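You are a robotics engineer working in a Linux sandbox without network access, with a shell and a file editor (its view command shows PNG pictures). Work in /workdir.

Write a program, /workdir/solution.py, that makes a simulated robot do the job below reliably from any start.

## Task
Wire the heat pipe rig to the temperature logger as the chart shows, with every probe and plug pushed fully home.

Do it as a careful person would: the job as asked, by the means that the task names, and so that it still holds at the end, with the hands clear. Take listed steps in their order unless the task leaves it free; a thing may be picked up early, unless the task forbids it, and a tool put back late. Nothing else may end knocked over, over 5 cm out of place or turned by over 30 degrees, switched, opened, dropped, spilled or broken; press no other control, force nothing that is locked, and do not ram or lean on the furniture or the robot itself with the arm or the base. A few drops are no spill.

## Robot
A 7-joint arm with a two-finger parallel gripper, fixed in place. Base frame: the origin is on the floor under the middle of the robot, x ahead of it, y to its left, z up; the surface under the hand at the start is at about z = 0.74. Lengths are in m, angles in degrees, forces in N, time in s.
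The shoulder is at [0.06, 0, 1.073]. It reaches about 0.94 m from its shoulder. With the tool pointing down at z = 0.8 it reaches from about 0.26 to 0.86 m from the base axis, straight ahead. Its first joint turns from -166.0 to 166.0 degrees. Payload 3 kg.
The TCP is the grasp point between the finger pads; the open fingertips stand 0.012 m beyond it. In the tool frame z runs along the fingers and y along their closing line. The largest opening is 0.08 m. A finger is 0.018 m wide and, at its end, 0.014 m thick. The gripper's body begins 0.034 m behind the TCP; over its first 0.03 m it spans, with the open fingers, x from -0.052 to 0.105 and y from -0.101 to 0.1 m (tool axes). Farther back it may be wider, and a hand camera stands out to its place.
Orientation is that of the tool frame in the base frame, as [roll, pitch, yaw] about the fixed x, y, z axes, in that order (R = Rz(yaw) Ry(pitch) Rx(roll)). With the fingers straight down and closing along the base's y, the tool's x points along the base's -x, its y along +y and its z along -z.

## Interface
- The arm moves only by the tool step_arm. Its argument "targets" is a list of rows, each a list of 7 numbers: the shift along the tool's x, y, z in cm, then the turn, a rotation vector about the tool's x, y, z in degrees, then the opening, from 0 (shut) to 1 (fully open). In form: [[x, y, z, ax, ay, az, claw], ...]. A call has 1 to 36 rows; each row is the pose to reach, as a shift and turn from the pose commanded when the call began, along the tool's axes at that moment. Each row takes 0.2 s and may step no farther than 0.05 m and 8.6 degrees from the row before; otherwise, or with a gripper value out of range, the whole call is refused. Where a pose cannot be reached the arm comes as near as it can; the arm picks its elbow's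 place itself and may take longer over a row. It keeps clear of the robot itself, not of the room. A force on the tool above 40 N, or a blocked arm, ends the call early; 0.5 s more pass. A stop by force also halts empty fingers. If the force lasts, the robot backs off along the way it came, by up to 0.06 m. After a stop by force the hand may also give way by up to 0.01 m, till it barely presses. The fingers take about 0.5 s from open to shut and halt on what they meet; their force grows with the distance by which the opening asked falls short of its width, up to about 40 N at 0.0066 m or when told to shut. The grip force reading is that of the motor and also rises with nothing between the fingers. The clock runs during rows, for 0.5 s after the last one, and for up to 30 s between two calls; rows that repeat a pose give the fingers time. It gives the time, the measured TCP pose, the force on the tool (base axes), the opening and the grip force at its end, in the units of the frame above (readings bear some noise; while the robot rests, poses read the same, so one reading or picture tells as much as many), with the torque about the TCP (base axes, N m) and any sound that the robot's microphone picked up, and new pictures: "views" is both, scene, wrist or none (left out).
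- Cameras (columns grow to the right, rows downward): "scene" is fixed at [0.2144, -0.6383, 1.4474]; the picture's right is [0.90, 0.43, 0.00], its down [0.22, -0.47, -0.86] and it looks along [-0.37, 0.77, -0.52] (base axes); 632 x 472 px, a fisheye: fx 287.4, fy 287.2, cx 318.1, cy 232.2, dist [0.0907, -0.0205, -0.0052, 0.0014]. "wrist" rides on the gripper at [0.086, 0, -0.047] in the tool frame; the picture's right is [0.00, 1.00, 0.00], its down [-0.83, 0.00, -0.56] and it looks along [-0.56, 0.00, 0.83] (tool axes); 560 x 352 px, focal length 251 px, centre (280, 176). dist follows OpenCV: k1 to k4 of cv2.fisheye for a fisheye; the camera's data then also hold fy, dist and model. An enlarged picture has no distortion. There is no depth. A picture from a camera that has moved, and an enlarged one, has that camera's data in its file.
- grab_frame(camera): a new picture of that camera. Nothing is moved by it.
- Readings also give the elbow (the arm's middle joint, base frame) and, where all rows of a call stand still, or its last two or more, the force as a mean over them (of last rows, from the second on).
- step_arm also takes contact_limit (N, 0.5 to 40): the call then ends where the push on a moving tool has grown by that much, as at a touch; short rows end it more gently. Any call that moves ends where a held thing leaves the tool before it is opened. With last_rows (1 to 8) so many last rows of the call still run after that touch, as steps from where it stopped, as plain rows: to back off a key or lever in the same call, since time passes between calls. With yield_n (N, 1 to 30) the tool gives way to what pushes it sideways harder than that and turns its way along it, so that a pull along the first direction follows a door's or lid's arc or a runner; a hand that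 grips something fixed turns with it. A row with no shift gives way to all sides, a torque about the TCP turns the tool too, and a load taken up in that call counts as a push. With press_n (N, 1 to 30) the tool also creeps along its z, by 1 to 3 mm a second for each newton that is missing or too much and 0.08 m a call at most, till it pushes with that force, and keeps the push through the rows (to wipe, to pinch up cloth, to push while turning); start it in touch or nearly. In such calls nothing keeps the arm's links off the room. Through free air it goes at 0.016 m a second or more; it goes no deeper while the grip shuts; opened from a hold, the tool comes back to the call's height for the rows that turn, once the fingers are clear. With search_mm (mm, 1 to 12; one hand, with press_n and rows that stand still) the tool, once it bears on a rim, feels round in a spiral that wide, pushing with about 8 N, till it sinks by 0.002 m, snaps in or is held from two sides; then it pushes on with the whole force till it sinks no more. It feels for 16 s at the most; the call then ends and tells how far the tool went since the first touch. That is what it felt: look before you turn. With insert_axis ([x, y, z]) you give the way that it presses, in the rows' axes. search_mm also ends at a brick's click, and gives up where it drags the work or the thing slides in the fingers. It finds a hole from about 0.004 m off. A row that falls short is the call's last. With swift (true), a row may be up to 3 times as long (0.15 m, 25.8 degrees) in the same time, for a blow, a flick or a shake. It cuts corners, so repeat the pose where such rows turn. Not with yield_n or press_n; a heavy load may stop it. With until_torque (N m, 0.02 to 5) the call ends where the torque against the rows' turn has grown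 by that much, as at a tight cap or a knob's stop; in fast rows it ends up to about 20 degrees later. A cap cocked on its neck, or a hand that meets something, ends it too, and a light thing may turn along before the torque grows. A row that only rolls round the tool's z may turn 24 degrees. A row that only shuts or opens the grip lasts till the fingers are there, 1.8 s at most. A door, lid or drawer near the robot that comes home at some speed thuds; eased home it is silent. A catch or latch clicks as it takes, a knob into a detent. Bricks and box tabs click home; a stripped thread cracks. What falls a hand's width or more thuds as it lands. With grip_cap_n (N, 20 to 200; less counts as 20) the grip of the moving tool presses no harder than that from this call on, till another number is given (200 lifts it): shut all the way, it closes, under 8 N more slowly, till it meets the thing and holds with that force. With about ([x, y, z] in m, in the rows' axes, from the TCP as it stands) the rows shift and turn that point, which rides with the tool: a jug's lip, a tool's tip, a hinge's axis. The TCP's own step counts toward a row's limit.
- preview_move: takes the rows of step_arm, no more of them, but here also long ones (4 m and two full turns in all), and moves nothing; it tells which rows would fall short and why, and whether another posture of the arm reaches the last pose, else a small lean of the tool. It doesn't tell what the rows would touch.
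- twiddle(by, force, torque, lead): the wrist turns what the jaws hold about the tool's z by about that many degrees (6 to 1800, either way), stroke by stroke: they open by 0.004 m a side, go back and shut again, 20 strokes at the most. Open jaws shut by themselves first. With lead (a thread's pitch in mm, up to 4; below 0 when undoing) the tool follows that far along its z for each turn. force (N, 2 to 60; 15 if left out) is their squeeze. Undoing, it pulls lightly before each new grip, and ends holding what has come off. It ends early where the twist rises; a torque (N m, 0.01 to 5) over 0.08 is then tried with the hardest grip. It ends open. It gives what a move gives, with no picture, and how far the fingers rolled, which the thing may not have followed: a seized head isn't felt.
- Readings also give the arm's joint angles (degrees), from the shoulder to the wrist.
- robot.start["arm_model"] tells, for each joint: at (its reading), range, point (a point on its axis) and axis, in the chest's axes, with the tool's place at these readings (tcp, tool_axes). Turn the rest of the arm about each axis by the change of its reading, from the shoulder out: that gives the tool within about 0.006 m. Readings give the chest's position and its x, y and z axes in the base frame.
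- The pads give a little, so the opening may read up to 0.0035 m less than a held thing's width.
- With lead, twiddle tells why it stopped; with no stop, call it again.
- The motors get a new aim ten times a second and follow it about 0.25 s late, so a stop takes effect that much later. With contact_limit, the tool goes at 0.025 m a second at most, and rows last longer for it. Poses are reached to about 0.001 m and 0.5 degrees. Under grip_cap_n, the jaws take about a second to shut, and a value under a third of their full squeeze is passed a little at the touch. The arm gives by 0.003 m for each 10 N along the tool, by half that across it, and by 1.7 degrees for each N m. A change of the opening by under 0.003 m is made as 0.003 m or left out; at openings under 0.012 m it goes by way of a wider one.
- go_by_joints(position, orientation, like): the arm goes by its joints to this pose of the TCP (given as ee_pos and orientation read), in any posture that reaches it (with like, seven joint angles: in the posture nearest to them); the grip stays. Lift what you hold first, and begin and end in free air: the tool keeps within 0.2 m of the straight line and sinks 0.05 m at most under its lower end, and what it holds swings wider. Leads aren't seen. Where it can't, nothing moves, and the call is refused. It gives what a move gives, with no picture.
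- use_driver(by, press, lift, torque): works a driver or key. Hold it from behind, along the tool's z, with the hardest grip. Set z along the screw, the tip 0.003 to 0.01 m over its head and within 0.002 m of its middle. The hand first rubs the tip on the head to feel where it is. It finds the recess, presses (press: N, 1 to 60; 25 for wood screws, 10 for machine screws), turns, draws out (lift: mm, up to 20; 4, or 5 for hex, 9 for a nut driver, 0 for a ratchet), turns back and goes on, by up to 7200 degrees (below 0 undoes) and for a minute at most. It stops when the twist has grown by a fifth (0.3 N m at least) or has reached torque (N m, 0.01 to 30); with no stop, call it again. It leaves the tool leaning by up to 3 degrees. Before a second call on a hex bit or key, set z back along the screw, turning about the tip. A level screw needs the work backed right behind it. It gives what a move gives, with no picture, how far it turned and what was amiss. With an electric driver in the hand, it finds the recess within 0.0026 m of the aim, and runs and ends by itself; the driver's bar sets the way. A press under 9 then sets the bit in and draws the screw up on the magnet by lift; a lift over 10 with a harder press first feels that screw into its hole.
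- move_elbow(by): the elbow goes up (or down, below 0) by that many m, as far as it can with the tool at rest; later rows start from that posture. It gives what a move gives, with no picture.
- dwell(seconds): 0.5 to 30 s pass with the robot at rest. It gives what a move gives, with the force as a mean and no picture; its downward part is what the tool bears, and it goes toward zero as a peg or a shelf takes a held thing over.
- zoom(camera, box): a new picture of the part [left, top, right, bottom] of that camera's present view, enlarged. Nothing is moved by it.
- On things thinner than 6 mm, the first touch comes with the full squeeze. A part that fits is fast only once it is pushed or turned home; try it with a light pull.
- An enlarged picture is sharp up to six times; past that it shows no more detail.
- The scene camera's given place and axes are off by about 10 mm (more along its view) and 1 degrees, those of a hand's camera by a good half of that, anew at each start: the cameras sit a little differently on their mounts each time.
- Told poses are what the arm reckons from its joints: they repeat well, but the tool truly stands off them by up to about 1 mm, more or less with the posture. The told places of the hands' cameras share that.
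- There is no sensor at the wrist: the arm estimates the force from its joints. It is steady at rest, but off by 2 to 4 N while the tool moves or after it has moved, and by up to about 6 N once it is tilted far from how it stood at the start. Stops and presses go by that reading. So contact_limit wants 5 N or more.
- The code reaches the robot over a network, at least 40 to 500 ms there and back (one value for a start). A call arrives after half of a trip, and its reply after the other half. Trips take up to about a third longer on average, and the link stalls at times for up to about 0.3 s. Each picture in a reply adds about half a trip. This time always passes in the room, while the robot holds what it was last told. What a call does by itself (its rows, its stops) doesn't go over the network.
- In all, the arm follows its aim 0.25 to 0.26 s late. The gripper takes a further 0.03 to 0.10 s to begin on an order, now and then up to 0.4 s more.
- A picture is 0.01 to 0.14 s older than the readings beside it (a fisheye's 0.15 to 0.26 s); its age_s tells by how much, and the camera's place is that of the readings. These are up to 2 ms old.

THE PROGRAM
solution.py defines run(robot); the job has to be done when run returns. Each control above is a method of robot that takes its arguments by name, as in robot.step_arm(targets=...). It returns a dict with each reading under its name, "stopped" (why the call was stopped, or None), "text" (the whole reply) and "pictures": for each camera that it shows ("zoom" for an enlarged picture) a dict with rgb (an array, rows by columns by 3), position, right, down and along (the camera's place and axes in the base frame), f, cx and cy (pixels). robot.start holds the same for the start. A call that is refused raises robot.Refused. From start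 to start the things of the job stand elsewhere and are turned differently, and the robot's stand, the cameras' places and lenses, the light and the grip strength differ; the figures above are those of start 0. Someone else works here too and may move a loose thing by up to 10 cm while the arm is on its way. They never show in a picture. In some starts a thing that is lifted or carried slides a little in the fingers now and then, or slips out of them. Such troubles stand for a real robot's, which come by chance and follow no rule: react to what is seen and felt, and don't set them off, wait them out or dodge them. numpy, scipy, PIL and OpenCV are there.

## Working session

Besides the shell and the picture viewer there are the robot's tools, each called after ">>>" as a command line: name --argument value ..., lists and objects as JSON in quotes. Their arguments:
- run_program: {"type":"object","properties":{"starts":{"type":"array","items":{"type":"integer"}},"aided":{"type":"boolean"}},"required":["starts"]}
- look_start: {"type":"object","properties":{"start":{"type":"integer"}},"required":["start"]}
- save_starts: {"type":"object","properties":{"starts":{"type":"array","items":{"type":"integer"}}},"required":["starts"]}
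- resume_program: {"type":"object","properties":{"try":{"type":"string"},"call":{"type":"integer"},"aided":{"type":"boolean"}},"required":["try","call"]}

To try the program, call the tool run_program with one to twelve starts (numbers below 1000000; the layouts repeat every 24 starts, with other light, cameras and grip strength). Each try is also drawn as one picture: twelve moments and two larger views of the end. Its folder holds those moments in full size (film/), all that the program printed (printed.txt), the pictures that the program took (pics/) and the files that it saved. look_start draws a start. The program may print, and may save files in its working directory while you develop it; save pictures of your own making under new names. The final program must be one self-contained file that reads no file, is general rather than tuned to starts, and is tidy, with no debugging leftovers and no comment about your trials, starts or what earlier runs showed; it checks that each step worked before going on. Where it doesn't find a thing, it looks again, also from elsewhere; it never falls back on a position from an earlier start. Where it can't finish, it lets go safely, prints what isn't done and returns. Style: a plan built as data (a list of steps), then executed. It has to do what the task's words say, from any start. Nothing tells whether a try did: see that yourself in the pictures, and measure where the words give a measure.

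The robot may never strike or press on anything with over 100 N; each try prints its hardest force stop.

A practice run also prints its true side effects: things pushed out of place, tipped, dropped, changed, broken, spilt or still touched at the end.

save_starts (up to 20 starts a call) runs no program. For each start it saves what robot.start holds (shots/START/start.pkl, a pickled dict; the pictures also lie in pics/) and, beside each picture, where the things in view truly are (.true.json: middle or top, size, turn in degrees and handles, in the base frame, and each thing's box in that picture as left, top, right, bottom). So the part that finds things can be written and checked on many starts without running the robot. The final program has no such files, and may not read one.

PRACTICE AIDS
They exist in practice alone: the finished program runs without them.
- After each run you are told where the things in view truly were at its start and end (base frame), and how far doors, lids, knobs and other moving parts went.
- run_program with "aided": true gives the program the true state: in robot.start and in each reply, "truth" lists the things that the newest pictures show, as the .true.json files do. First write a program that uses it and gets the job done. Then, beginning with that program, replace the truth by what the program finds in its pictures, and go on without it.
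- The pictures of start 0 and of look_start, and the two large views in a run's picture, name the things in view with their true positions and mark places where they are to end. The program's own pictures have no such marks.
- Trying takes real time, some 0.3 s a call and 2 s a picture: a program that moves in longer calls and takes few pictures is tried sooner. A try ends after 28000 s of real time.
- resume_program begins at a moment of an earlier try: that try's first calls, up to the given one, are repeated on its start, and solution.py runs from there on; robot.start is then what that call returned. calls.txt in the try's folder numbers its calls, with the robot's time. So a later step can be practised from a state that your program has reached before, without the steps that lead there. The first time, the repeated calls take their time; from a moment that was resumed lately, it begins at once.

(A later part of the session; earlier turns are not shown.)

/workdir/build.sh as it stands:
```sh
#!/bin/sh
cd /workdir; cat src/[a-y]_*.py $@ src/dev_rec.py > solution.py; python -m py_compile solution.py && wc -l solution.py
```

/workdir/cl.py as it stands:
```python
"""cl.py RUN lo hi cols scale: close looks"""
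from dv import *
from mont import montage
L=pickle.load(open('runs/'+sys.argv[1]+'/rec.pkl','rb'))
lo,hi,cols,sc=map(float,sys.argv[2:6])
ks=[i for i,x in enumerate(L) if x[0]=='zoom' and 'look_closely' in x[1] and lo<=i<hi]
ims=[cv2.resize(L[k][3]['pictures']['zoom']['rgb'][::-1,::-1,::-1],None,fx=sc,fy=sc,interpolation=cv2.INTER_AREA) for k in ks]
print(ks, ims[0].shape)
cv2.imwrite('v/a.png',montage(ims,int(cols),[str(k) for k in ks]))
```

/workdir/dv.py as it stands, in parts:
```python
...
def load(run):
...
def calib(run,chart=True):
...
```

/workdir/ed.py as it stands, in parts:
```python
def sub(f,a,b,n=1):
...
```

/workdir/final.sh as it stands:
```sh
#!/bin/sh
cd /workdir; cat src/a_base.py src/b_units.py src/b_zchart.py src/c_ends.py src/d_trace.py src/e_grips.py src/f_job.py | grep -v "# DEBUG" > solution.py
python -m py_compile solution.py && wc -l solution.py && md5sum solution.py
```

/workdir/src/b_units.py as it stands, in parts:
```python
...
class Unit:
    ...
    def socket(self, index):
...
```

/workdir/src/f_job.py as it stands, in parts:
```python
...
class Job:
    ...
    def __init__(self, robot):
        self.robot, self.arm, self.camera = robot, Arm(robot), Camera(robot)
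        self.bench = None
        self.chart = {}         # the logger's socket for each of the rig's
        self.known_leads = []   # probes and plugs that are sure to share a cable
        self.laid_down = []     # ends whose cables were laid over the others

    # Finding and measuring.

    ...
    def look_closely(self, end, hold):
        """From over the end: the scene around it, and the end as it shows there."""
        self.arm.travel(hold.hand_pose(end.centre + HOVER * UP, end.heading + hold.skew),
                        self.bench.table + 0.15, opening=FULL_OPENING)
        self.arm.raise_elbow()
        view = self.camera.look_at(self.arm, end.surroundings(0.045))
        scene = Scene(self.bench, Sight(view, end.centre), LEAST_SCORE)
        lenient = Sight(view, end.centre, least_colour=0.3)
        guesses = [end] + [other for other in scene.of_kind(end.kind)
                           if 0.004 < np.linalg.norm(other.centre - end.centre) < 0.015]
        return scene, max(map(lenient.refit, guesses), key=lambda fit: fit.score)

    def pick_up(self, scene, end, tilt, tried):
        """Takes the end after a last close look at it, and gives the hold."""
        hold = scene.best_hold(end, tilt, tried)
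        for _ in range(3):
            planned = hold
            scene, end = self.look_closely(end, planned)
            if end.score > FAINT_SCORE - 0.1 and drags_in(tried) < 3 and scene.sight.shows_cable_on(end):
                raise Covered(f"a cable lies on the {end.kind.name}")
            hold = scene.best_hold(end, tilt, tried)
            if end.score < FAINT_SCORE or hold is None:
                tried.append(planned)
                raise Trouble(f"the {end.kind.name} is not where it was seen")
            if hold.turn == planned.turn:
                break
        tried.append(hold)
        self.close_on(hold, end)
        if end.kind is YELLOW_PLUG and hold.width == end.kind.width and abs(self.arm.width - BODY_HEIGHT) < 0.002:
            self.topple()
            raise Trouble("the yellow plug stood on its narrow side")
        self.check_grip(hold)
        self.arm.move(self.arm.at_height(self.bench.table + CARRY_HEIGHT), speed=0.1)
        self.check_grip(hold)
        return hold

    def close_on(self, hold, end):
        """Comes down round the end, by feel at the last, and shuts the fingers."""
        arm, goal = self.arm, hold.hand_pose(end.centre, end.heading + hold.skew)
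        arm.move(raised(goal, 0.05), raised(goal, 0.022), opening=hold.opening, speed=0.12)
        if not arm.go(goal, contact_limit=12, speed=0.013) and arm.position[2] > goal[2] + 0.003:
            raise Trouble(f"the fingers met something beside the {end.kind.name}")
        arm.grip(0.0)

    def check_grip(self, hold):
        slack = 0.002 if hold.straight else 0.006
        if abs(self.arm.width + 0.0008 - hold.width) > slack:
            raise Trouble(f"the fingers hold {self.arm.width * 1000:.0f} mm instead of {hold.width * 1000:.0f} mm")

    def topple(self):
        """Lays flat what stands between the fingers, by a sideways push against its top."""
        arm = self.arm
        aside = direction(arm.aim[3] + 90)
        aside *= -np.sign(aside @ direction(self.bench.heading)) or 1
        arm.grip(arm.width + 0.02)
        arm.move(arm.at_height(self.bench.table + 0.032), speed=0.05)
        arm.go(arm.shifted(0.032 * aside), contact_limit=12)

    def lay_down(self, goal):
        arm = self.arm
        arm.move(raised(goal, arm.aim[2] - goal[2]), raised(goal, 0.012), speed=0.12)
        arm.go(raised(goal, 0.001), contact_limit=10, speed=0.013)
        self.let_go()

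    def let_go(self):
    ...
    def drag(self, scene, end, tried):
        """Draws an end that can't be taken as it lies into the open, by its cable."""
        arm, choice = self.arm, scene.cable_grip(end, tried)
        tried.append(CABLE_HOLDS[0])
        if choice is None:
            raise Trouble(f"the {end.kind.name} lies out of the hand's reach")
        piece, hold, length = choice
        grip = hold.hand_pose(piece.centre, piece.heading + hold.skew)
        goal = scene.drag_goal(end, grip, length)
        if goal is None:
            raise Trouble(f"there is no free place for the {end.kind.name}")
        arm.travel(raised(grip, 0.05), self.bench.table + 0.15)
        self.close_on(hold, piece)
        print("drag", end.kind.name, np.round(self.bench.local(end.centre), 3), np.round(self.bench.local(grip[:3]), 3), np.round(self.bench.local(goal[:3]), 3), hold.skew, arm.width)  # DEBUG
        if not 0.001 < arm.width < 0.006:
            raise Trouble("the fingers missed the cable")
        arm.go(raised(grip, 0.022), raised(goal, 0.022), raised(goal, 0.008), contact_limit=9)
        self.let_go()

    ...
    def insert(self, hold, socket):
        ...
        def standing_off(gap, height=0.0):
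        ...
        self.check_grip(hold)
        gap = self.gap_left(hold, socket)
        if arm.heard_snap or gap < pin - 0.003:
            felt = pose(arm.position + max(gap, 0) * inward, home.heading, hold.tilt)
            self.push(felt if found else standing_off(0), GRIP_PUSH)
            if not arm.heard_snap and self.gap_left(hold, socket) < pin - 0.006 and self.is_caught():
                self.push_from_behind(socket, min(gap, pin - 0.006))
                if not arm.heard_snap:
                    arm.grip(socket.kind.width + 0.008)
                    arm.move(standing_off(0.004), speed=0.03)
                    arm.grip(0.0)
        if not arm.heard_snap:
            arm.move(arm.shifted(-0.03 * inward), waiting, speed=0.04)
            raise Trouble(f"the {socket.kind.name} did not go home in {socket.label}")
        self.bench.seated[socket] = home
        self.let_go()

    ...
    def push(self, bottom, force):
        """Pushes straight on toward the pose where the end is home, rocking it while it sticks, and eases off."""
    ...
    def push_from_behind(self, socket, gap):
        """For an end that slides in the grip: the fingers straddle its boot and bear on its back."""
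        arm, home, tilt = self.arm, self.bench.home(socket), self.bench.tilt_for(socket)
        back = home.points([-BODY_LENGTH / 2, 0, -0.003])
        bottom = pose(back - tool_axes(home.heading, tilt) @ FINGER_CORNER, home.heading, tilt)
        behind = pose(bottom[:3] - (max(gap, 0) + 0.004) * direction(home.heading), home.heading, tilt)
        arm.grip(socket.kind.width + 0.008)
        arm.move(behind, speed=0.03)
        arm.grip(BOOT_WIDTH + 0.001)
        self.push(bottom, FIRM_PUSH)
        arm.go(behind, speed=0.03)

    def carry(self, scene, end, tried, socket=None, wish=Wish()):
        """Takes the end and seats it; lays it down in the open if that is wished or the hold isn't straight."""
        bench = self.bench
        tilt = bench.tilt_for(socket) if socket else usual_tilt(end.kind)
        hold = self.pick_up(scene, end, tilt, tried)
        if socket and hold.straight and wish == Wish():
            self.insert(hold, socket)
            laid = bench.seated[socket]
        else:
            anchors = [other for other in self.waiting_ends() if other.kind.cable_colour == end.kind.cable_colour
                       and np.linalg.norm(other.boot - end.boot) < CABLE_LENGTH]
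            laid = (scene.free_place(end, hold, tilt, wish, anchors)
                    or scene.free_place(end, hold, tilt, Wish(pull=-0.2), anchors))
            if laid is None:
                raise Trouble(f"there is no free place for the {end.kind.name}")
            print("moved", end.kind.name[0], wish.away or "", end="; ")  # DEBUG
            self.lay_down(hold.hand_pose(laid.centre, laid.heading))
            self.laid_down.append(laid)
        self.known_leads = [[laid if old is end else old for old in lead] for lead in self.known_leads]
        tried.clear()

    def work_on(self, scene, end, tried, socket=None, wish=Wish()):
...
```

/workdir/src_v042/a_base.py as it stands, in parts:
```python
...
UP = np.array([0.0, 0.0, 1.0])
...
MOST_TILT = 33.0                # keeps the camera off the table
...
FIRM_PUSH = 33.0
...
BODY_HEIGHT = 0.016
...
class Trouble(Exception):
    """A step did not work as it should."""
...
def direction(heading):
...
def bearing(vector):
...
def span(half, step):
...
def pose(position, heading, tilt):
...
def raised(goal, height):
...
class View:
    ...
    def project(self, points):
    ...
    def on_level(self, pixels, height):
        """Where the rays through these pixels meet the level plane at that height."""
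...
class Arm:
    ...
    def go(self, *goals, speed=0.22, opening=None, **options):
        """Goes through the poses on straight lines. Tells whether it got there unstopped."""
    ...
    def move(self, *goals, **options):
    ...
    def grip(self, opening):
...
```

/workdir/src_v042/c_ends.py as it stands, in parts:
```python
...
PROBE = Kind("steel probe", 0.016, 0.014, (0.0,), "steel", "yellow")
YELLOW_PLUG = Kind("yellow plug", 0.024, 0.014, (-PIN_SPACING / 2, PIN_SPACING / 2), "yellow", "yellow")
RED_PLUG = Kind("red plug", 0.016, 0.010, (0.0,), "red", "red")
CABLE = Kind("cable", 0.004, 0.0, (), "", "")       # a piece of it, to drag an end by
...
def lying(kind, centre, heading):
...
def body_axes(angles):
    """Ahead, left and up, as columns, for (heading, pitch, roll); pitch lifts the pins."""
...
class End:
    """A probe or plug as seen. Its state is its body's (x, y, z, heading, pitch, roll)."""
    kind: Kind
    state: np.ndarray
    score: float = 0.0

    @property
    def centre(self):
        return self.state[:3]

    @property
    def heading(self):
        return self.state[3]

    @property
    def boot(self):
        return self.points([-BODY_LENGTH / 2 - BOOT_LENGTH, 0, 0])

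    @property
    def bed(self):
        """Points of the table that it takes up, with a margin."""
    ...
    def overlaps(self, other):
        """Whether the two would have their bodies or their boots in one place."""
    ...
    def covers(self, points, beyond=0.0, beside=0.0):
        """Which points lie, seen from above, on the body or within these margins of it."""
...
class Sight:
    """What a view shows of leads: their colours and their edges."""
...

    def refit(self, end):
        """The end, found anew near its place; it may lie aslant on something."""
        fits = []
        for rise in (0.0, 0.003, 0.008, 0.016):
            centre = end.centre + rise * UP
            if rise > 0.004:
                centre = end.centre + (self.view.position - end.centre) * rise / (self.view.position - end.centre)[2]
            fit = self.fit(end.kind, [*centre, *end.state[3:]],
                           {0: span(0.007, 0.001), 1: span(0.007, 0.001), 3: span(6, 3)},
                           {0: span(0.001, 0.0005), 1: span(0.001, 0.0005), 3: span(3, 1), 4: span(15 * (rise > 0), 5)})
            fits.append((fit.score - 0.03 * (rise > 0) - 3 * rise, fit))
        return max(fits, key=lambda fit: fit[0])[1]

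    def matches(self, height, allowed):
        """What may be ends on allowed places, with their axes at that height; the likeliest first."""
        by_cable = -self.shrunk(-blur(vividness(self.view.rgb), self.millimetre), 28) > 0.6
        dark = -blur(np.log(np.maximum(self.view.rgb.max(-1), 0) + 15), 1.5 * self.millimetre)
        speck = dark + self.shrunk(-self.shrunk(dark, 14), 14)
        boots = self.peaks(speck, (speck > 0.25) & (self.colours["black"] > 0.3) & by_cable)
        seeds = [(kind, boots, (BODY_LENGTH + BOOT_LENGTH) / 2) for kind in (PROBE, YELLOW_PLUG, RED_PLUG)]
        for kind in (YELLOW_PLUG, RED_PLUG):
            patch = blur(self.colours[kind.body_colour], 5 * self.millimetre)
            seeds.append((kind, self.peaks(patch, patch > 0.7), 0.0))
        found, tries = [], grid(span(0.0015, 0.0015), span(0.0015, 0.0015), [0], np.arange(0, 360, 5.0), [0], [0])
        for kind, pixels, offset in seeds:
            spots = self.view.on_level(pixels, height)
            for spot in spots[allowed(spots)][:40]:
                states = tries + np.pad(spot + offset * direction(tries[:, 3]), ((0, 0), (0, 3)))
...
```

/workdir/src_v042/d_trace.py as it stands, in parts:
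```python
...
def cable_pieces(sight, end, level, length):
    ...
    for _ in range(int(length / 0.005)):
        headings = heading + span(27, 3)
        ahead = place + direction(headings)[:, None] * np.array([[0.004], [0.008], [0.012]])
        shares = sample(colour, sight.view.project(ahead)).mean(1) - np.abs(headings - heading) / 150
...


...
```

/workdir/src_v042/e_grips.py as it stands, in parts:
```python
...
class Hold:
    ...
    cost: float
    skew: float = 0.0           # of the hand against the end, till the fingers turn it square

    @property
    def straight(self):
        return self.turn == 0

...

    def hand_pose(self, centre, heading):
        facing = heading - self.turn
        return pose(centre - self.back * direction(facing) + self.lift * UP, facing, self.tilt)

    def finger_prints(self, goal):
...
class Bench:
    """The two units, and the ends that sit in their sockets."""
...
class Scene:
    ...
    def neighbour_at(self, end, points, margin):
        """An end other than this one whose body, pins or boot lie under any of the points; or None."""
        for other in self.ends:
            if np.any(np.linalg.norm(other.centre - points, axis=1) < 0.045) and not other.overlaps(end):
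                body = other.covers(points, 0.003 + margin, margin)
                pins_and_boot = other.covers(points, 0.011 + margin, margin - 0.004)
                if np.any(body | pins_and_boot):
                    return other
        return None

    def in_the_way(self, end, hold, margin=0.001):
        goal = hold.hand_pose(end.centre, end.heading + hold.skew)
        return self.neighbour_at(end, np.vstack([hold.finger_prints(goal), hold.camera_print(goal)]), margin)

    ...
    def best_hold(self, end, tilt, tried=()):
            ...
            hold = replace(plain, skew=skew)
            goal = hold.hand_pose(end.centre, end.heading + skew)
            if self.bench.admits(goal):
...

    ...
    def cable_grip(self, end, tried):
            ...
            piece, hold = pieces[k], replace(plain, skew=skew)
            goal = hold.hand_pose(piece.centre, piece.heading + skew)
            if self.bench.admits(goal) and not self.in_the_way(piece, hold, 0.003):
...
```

```bash
cd /workdir && python3 - <<'EOF'
from ed import sub
s=open('src/c_ends.py').read()
a=s.index('    def refit(self, end):'); b=s.index('    def matches(self')
s=s[:a]+'''    def refit(self, end, table):
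        """The end, found anew near its place; it may lie on something, or be tipped by its own cable."""
        fits = []
        for rise, pitch, leeway in ((0.0, 0, 0), (0.003, 0, 15), (0.008, 0, 15), (0.016, 0, 15),
                                    (0.004, -15, 5), (0.007, -27, 5)):
            height = table + BODY_HEIGHT / 2 + rise
            centre = self.view.on_level(self.view.project(end.centre), height) if rise > 0.005 else end.centre
            fit = self.fit(end.kind, [*centre[:2], height, end.heading, pitch, 0],
                           {0: span(0.007, 0.001), 1: span(0.007, 0.001), 3: span(6, 3)},
                           {0: span(0.001, 0.0005), 1: span(0.001, 0.0005), 3: span(3, 1), 4: span(leeway, 5)})
            fits.append((fit.score - 0.03 * (rise > 0) - 3 * rise, fit))
        return max(fits, key=lambda fit: fit[0])[1]

'''+s[b:]
s=s.replace('''    @property
    def boot(self):''','''    @property
    def slant(self):
        """Its pitch, where that is too much to be an error of sight."""
        return self.state[4] if abs(self.state[4]) >= 10 else 0.0

    @property
    def boot(self):''')
open('src/c_ends.py','w').write(s)
sub('f_job.py','max(map(lenient.refit, guesses), key=lambda fit: fit.score)','max((lenient.refit(guess, self.bench.table) for guess in guesses), key=lambda fit: fit.score)')
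sub('f_job.py','slack = 0.002 if hold.straight else 0.006','slack = 0.0011 if hold.straight else 0.006')
sub('f_job.py','arm, goal = self.arm, hold.hand_pose(end.centre, end.heading + hold.skew)','arm, goal = self.arm, hold.round(end)')
sub('f_job.py','grip = hold.hand_pose(piece.centre, piece.heading + hold.skew)','grip = hold.round(piece)')
sub('f_job.py','''        self.push(bottom, FIRM_PUSH)
        arm.go(behind, speed=0.03)
''','''        self.push(bottom, FIRM_PUSH)
        arm.grip(socket.kind.width + 0.008)
''')
sub('f_job.py','''                    arm.grip(socket.kind.width + 0.008)
                    arm.move(standing_off(0.004), speed=0.03)''','''                    arm.move(standing_off(0.004), speed=0.03)''')
sub('e_grips.py','''    def hand_pose(self, centre, heading):
        facing = heading - self.turn
        return pose(centre - self.back * direction(facing) + self.lift * UP, facing, self.tilt)
''','''    def hand_pose(self, centre, heading, pitch=0.0):
        facing = heading - self.turn
        return pose(centre + body_axes([facing, pitch, 0]) @ [-self.back, 0, self.lift], facing, self.tilt + pitch)

    def round(self, end):
        """The hand's pose for taking the end as it lies."""
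        pitch = min(end.slant, MOST_TILT - self.tilt) if self.straight else 0.0
        return self.hand_pose(end.centre, end.heading + self.skew, pitch)
''')
sub('e_grips.py','''        goal = hold.hand_pose(end.centre, end.heading + hold.skew)
        return self.neighbour_at''','''        goal = hold.round(end)
        return self.neighbour_at''')
sub('e_grips.py','goal = hold.hand_pose(end.centre, end.heading + skew)','goal = hold.round(end)')
sub('e_grips.py','goal = hold.hand_pose(piece.centre, piece.heading + skew)','goal = hold.round(piece)')
sub('e_grips.py','''        """An end other than this one whose body, pins or boot lie under any of the points; or None."""
        for other in self.ends:
            if np.any(np.linalg.norm(other.centre - points, axis=1) < 0.045) and not other.overlaps(end):
                body = other.covers(points, 0.003 + margin, margin)
                pins_and_boot = other.covers(points, 0.011 + margin, margin - 0.004)
                if np.any(body | pins_and_boot):
''','''        """Another end that lies under any of the points, if only with its cable's raised start; or None."""
        for other in self.ends:
            if np.any(np.linalg.norm(other.centre - points, axis=1) < 0.065) and not other.overlaps(end):
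                body = other.covers(points, 0.003 + margin, margin)
                pins_and_boot = other.covers(points, 0.011 + margin, margin - 0.004)
                stub = other.covers(points + 0.04 * direction(other.heading), 0.005,
                                    margin + (CABLE.width - other.kind.width) / 2)
                if np.any(body | pins_and_boot | stub & (end.kind is not CABLE)):
''')
sub('d_trace.py','''        headings = heading + span(27, 3)
''','''        headings = heading + span(75 if len(pieces) < 6 else 27, 3)     # it may be kinked behind the boot
''')
import re
for f in ('e_grips.py','f_job.py'):
    s=open('src/'+f).read().replace('hold.round(','hold.pose_on(').replace('def round(self','def pose_on(self'); open('src/'+f,'w').write(s)
EOF
cat > pt2.py <<'EOF'
from dv import *
from multiprocessing import Pool
rows=pickle.load(open('gw.pkl','rb'))
def work(run):
    try: L,rig,logger,cam,P=calib('runs/'+run)
    except Exception as e: return []
    bench=Bench(rig,logger); out=[]
    for r in rows:
        if r[0]!=run: continue
        k=max(j for j in range(r[1]) if L[j][0]=='zoom' and 'look_closely' in L[j][1])
        g=max(j for j in range(r[1]) if 'close_on' in L[j][1] and 'grip' in L[j][1])
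        view=cam.view(L[k][3]['pictures']['zoom']); tcp=np.array(L[g][3]['ee_pos'])
        R=Rotation.from_euler('xyz',L[g][3]['orientation'],degrees=True).as_matrix(); h=bearing(R[:,1])-90
        tilt=np.degrees(np.arctan2(R[:,2]@direction(h),-R[2,2]))
        c=tcp+direction(h)*(tilt/4600+0.002); c[2]=bench.table+0.008
        sight=Sight(view,c,0.3)
        kinds=[YELLOW_PLUG] if r[2]==24 else [PROBE,RED_PLUG]
        end=max((sight.refit(lying(kd,c,h+d),bench.table) for kd in kinds for d in (-12,0,12)),key=lambda e:e.score)
        out.append((run,k,end.kind.name[0],r[7],round(end.score,2),end.state[4],round((end.centre[2]-bench.table-0.008)*1000)))
    return out
if __name__=='__main__':
    with Pool(2) as p: res=sum(p.map(work,sorted({r[0] for r in rows})),[])
    print(len(res))
    for r in res:
        if r[5] or r[6]: print(*r)
EOF
OMP_NUM_THREADS=1 timeout 570 python3 pt2.py
```

```text
372
027_start27 80 r 6 0.75 -15.0 4
030_start32 217 r 0 0.77 5.0 3
031_start49 498 s None 0.65 -10.0 4
043_start58 655 y None 0.71 -22.0 7
043_start58 695 y None 0.79 -27.0 7
043_start58 777 y None 0.65 -22.0 7
043_start58 884 y None 0.73 -22.0 7
```

```bash
cd /workdir && python3 - <<'EOF'
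from ed import sub
sub('f_job.py','''        tried.append(hold)
        self.close_on(hold, end)
''','''        tried.append(hold)
        if end.slant or hold.turn: print(f"[t{hold.turn} p{end.slant}]", end="")  # DEBUG
        self.close_on(hold, end)
''')
EOF
python3 mkexp.py 043_start58 'HEATER SUPPLY A CH2 B CH1 C' 'for step in PLAN[-4:]:
    try:
        step.action(job)
    except Trouble as t:
        print("Could not", step.what, t); job.put_aside()
print(job.unwired())'
```

```text
1803 solution.py
```

>>> resume_program --try "043_start58" --call 256

```text
start 58: the program ran to its end; ended at 925 s after 230 calls; force stops 0; side effects: none; picture: runs/044_start58/film.png
truly, at the start (base frame, m): heater lead middle [0.545, 0.418, 0.743]; red plug middle [0.726, 0.232, 0.748], turned -136.0 degrees; thermocouple lead middle [0.479, 0.302, 0.743]; steel probe middle [0.267, 0.45, 0.748], turned 50.0 degrees; yellow plug middle [0.694, 0.156, 0.748], turned -130.0 degrees; thermocouple lead middle [0.43, 0.224, 0.743]; steel probe middle [0.24, 0.405, 0.748], turned 47.0 degrees; yellow plug middle [0.624, 0.047, 0.748], turned -132.0 degrees; thermocouple lead middle [0.546, 0.21, 0.744]; steel probe middle [0.395, 0.419, 0.748], turned 43.0 degrees; yellow plug middle [0.724, 0.03, 0.748], turned -136.0 degrees; thermocouple lead middle [0.477, 0.159, 0.743]; steel probe middle [0.284, 0.336, 0.748], turned 48.0 degrees; yellow plug middle [0.672, -0.017, 0.748], turned -132.0 degrees
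truly, at the end (base frame, m): heater lead middle [0.51, 0.342, 0.755]; red plug middle [0.456, 0.534, 0.782], turned -45.0 degrees; red plug middle [0.707, 0.283, 0.782], turned -46.0 degrees; thermocouple lead middle [0.579, 0.297, 0.76]; steel probe middle [0.496, 0.496, 0.782], turned -45.0 degrees; yellow plug middle [0.779, 0.213, 0.782], turned -45.0 degrees; thermocouple lead middle [0.648, 0.221, 0.761]; steel probe middle [0.574, 0.418, 0.782], turned -45.0 degrees; yellow plug middle [0.85, 0.143, 0.782], turned -45.0 degrees; thermocouple lead middle [0.58, 0.264, 0.756]; steel probe middle [0.535, 0.457, 0.782], turned -45.0 degrees; yellow plug middle [0.744, 0.249, 0.782], turned -45.0 degrees; thermocouple lead middle [0.629, 0.197, 0.755]; steel probe middle [0.613, 0.38, 0.782], turned -45.0 degrees; yellow plug middle [0.815, 0.178, 0.782], turned -45.0 degrees
CH 4; -> -1.3 16 S D; [t0 p10.0]Trying again: the yellow plug stood on its narrow side.
Trying again: the yellow plug stood on its narrow side.
covered drag yellow plug [0.266 0.123] [0.239 0.171] [0.149 0.171] 0 0.003
drag yellow plug [0.203 0.144] [0.145 0.203] [0.055 0.204] 0 0.0027
covered drag yellow plug [0.137 0.169] [0.056 0.249] [-0.031  0.271] 0 0.0027
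[t-90 p0.0]Trying again: the fingers met something beside the yellow plug.
[t90 p0.0]Trying again: the fingers met something beside the yellow plug.
drag yellow plug [0.074 0.224] [0.04  0.268] [-0.047  0.244] 0 0.0027
[t180 p-20.0]moved y ; [t0 p-27.0]CH 3; 
[]
```

```bash
cd /workdir && python3 cl.py 044_start58 40 950 4 0.6
```

```text
[55, 73, 91, 124, 142, 156, 186, 205] (211, 336, 3)
```

View /workdir/v/a.png

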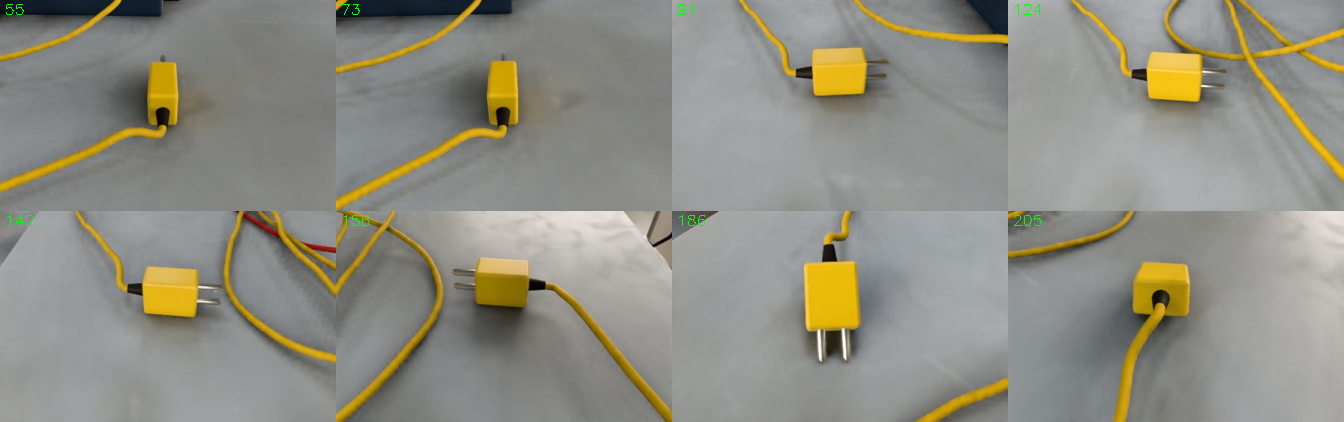

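```bash
cd /workdir && python3 - <<'EOF'
from ed import sub
sub('e_grips.py','''    skew: float = 0.0           # of the hand against the end, till the fingers turn it square
''','''    skew: float = 0.0           # of the hand against the end, till the fingers turn it square
    on_edge: bool = False       # whether the end turned out to stand on its narrow side
''')
sub('e_grips.py','return self.turn == 0','return self.turn == 0 and not self.on_edge')
sub('f_job.py','''            self.topple()
            raise Trouble("the yellow plug stood on its narrow side")
''','''            hold = replace(hold, width=BODY_HEIGHT, on_edge=True)
''')
sub('f_job.py','''        """Lays flat what stands between the fingers, by a sideways push against its top."""
        arm = self.arm
        aside = direction(arm.aim[3] + 90)
        aside *= -np.sign(aside @ direction(self.bench.heading)) or 1
''','''        """Lays flat what stands between the fingers, by a push against its top, to each side in turn."""
        arm = self.arm
        aside = direction(arm.aim[3] + next(self.sides))
''')
sub('f_job.py','''        self.laid_down = []     # ends whose cables were laid over the others
''','''        self.laid_down = []     # ends whose cables were laid over the others
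        self.sides = itertools.cycle((-90, 90))
''')
sub('f_job.py','''    def lay_down(self, goal):
        arm = self.arm
        arm.move(raised(goal, arm.aim[2] - goal[2]), raised(goal, 0.012), speed=0.12)
        arm.go(raised(goal, 0.001), contact_limit=10, speed=0.013)
        self.let_go()
''','''    def lay_down(self, hold, laid):
        arm, goal = self.arm, hold.hand_pose(laid.centre, laid.heading)
        arm.move(raised(goal, arm.aim[2] - goal[2]), raised(goal, 0.016), speed=0.12)
        arm.go(raised(goal, 0.001), contact_limit=10, speed=0.013)
        if hold.on_edge:
            print("topple", end=" ")  # DEBUG
            self.topple()
        self.let_go()
        self.laid_down.append(laid)
''')
sub('f_job.py','''            self.lay_down(hold.hand_pose(laid.centre, laid.heading))
            self.laid_down.append(laid)
''','''            self.lay_down(hold, laid)
''')
sub('f_job.py','''        tried.clear()
''','''        if not hold.on_edge:
            tried.clear()
''')
EOF
python3 mkexp.py 043_start58 'HEATER SUPPLY A CH2 B CH1 C' 'for step in PLAN[-4:]:
    try:
        step.action(job)
    except Trouble as t:
        print("Could not", step.what, t); job.put_aside()
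print(job.unwired())'
```

```text
1807 solution.py
```

>>> resume_program --try "043_start58" --call 256

```text
start 58: the program ran to its end; ended at 953 s after 238 calls; force stops 1, the hardest at 40 N; side effects: none; picture: runs/045_start58/film.png
truly, at the start (base frame, m): heater lead middle [0.545, 0.418, 0.743]; red plug middle [0.726, 0.232, 0.748], turned -136.0 degrees; thermocouple lead middle [0.479, 0.302, 0.743]; steel probe middle [0.267, 0.45, 0.748], turned 50.0 degrees; yellow plug middle [0.694, 0.156, 0.748], turned -130.0 degrees; thermocouple lead middle [0.43, 0.224, 0.743]; steel probe middle [0.24, 0.405, 0.748], turned 47.0 degrees; yellow plug middle [0.624, 0.047, 0.748], turned -132.0 degrees; thermocouple lead middle [0.546, 0.21, 0.744]; steel probe middle [0.395, 0.419, 0.748], turned 43.0 degrees; yellow plug middle [0.724, 0.03, 0.748], turned -136.0 degrees; thermocouple lead middle [0.477, 0.159, 0.743]; steel probe middle [0.284, 0.336, 0.748], turned 48.0 degrees; yellow plug middle [0.672, -0.017, 0.748], turned -132.0 degrees
truly, at the end (base frame, m): heater lead middle [0.51, 0.342, 0.755]; red plug middle [0.456, 0.534, 0.782], turned -45.0 degrees; red plug middle [0.707, 0.283, 0.782], turned -46.0 degrees; thermocouple lead middle [0.579, 0.297, 0.759]; steel probe middle [0.496, 0.496, 0.782], turned -45.0 degrees; yellow plug middle [0.779, 0.213, 0.782], turned -45.0 degrees; thermocouple lead middle [0.649, 0.224, 0.762]; steel probe middle [0.574, 0.419, 0.782], turned -45.0 degrees; yellow plug middle [0.85, 0.143, 0.782], turned -45.0 degrees; thermocouple lead middle [0.58, 0.264, 0.756]; steel probe middle [0.535, 0.457, 0.782], turned -45.0 degrees; yellow plug middle [0.744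, 0.249, 0.782], turned -45.0 degrees; thermocouple lead middle [0.629, 0.197, 0.755]; steel probe middle [0.613, 0.38, 0.782], turned -45.0 degrees; yellow plug middle [0.815, 0.178, 0.782], turned -45.0 degrees
CH 4; -> -1.1 17 S D; [t0 p10.0]moved y ; topple [t0 p10.0]moved y ; topple covered drag yellow plug [0.259 0.199] [0.237 0.244] [0.147 0.245] 0 0.0034
drag yellow plug [0.182 0.21 ] [0.122 0.26 ] [0.032 0.26 ] 0 0.0027
covered drag yellow plug [0.105 0.229] [0.015 0.287] [-0.072  0.263] 0 0.0027
[t-90 p0.0]Trying again: the fingers met something beside the yellow plug.
[t90 p0.0]Trying again: the fingers met something beside the yellow plug.
drag yellow plug [0.057 0.241] [0.022 0.284] [-0.065  0.26 ] 0 0.0027
[t180 p-32.0]moved y ; [t0 p-32.0]CH 3; 
[]
```

```bash
cd /workdir && python3 cl.py 045_start58 40 950 4 0.5 && cp v/a.png v/b.png && python3 sv.py 045_start58 043_start58 2 12 4 0.235 && python3 - <<'EOF'
import cv2,numpy as np
a=cv2.imread('/workdir/v/a.png'); b=cv2.imread('/workdir/v/b.png')
w=max(a.shape[1],b.shape[1]); pad=lambda i:np.pad(i,((0,0),(0,w-i.shape[1]),(0,0)))
cv2.imwrite('/workdir/v/a.png',np.vstack([pad(a),pad(b)]))
EOF
python3 lg.py runs/045_start58 56 70 | cut -c1-170
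```

```text
[55, 76, 97, 131, 150, 164, 195, 213] (176, 280, 3)
56 step_arm ork_on>carry>pick_up>close_on>step t602.4 [0.7918, 0.0428, 0.7838] [179.7, 32.9, -128.3] F[-1.8, 2.3, 0.7] w0.0376
57 step_arm ork_on>carry>pick_up>close_on>step t605.4 [0.7923, 0.0432, 0.7618] [179.7, 32.9, -128.3] F[-1.5, 3.1, 2.4] w0.0376
58 step_arm n>carry>pick_up>close_on>grip>step t607.0 [0.7923, 0.0433, 0.7618] [179.7, 32.9, -128.3] F[-1.5, 3.1, 2.4] w0.016 | mean force: [-1.51, 3.08, 2.42]
59 step_arm ne_lead>work_on>carry>pick_up>step t608.9 [0.7919, 0.0426, 0.8246] [179.7, 32.9, -128.3] F[0.2, 1.3, 0.7] w0.016
60 step_arm e_lead>work_on>carry>lay_down>step t612.3 [0.6985, 0.0829, 0.7757] [180.0, 23.0, -65.0] F[-0.3, 0.5, 1.6] w0.016
61 step_arm e_lead>work_on>carry>lay_down>step t614.6 [0.6991, 0.0828, 0.7639] [-179.9, 23.1, -64.9] F[-4.2, 0.6, 8.1] w0.016
62 step_arm on>carry>lay_down>topple>grip>step t616.7 [0.6993, 0.0825, 0.7639] [-179.8, 23.1, -64.9] F[-0.6, 0.7, 2.5] w0.0361 | mean force: [-0.71, 0.7, 2.55]
63 step_arm work_on>carry>lay_down>topple>step t617.9 [0.6987, 0.0827, 0.7688] [179.7, 22.9, -65.1] F[2.4, 1.6, 0.5] w0.0361
64 step_arm work_on>carry>lay_down>topple>step t620.3 [0.7275, 0.0958, 0.7689] [180.0, 23.1, -65.0] F[-0.8, 2.2, 1.6] w0.0361
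65 step_arm on>carry>lay_down>let_go>grip>step t621.8 [0.728, 0.0967, 0.7691] [180.0, 23.1, -64.9] F[0.3, 1.4, 2.7] w0.0448 | mean force: [-0.06, 1.64, 2.51]
66 step_arm work_on>carry>lay_down>let_go>step t623.4 [0.7276, 0.0961, 0.8291] [180.0, 23.1, -65.0] F[-1.1, 1.2, 1.8] w0.0448
67 step_arm wire_one_lead>survey>step t627.3 [0.5225, 0.2293, 1.2049] [179.9, -16.0, -135.4] F[1.3, 3.1, 1.3] w0.0802 | mean force: [0.27, 2.09, 0.59]
68 grab_fram wire_one_lead>survey>panorama
```

View /workdir/v/a.png

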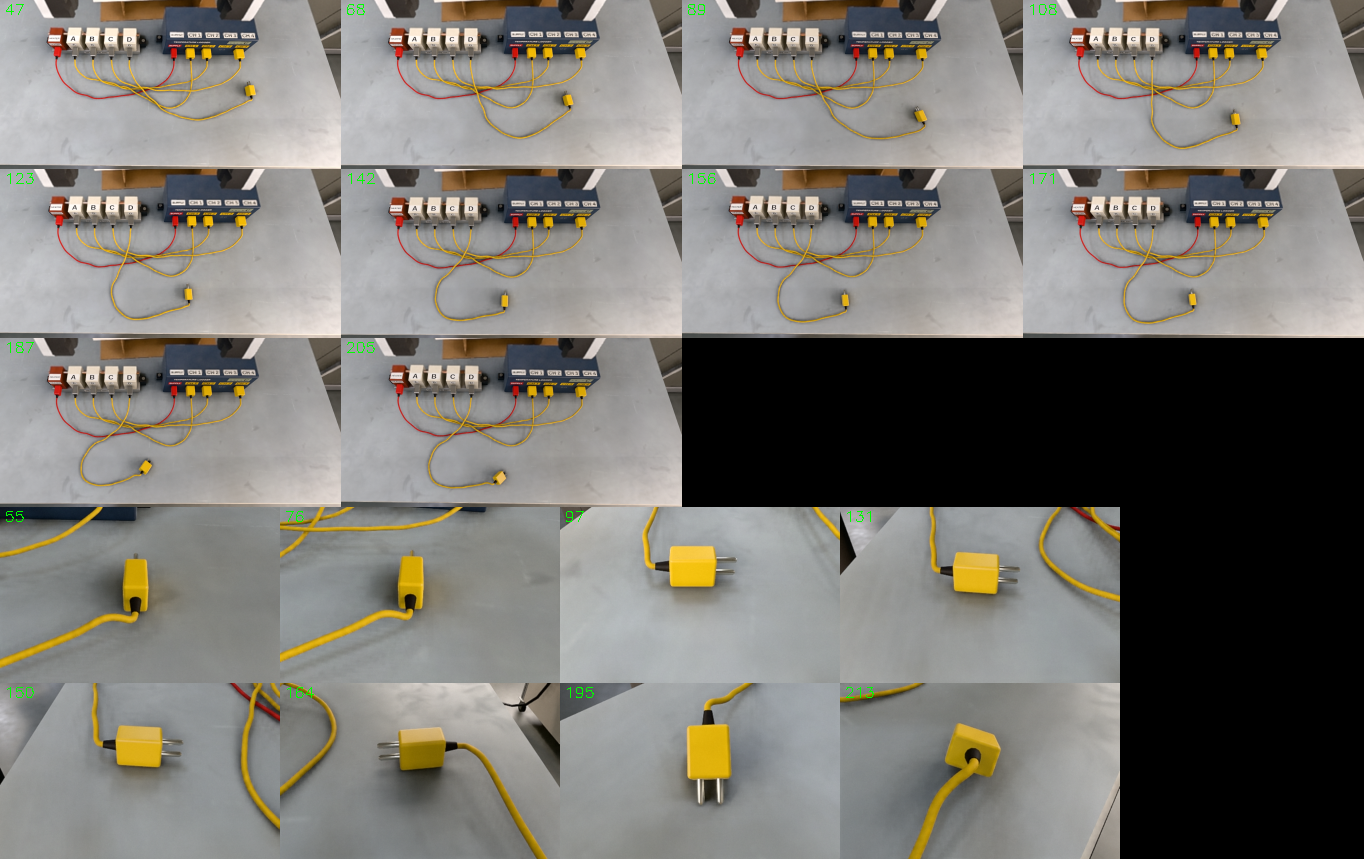

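```bash
cd /workdir && ./build.sh && rm -rf src_v046 && cp -r src src_v046
```

```text
1791 solution.py
```

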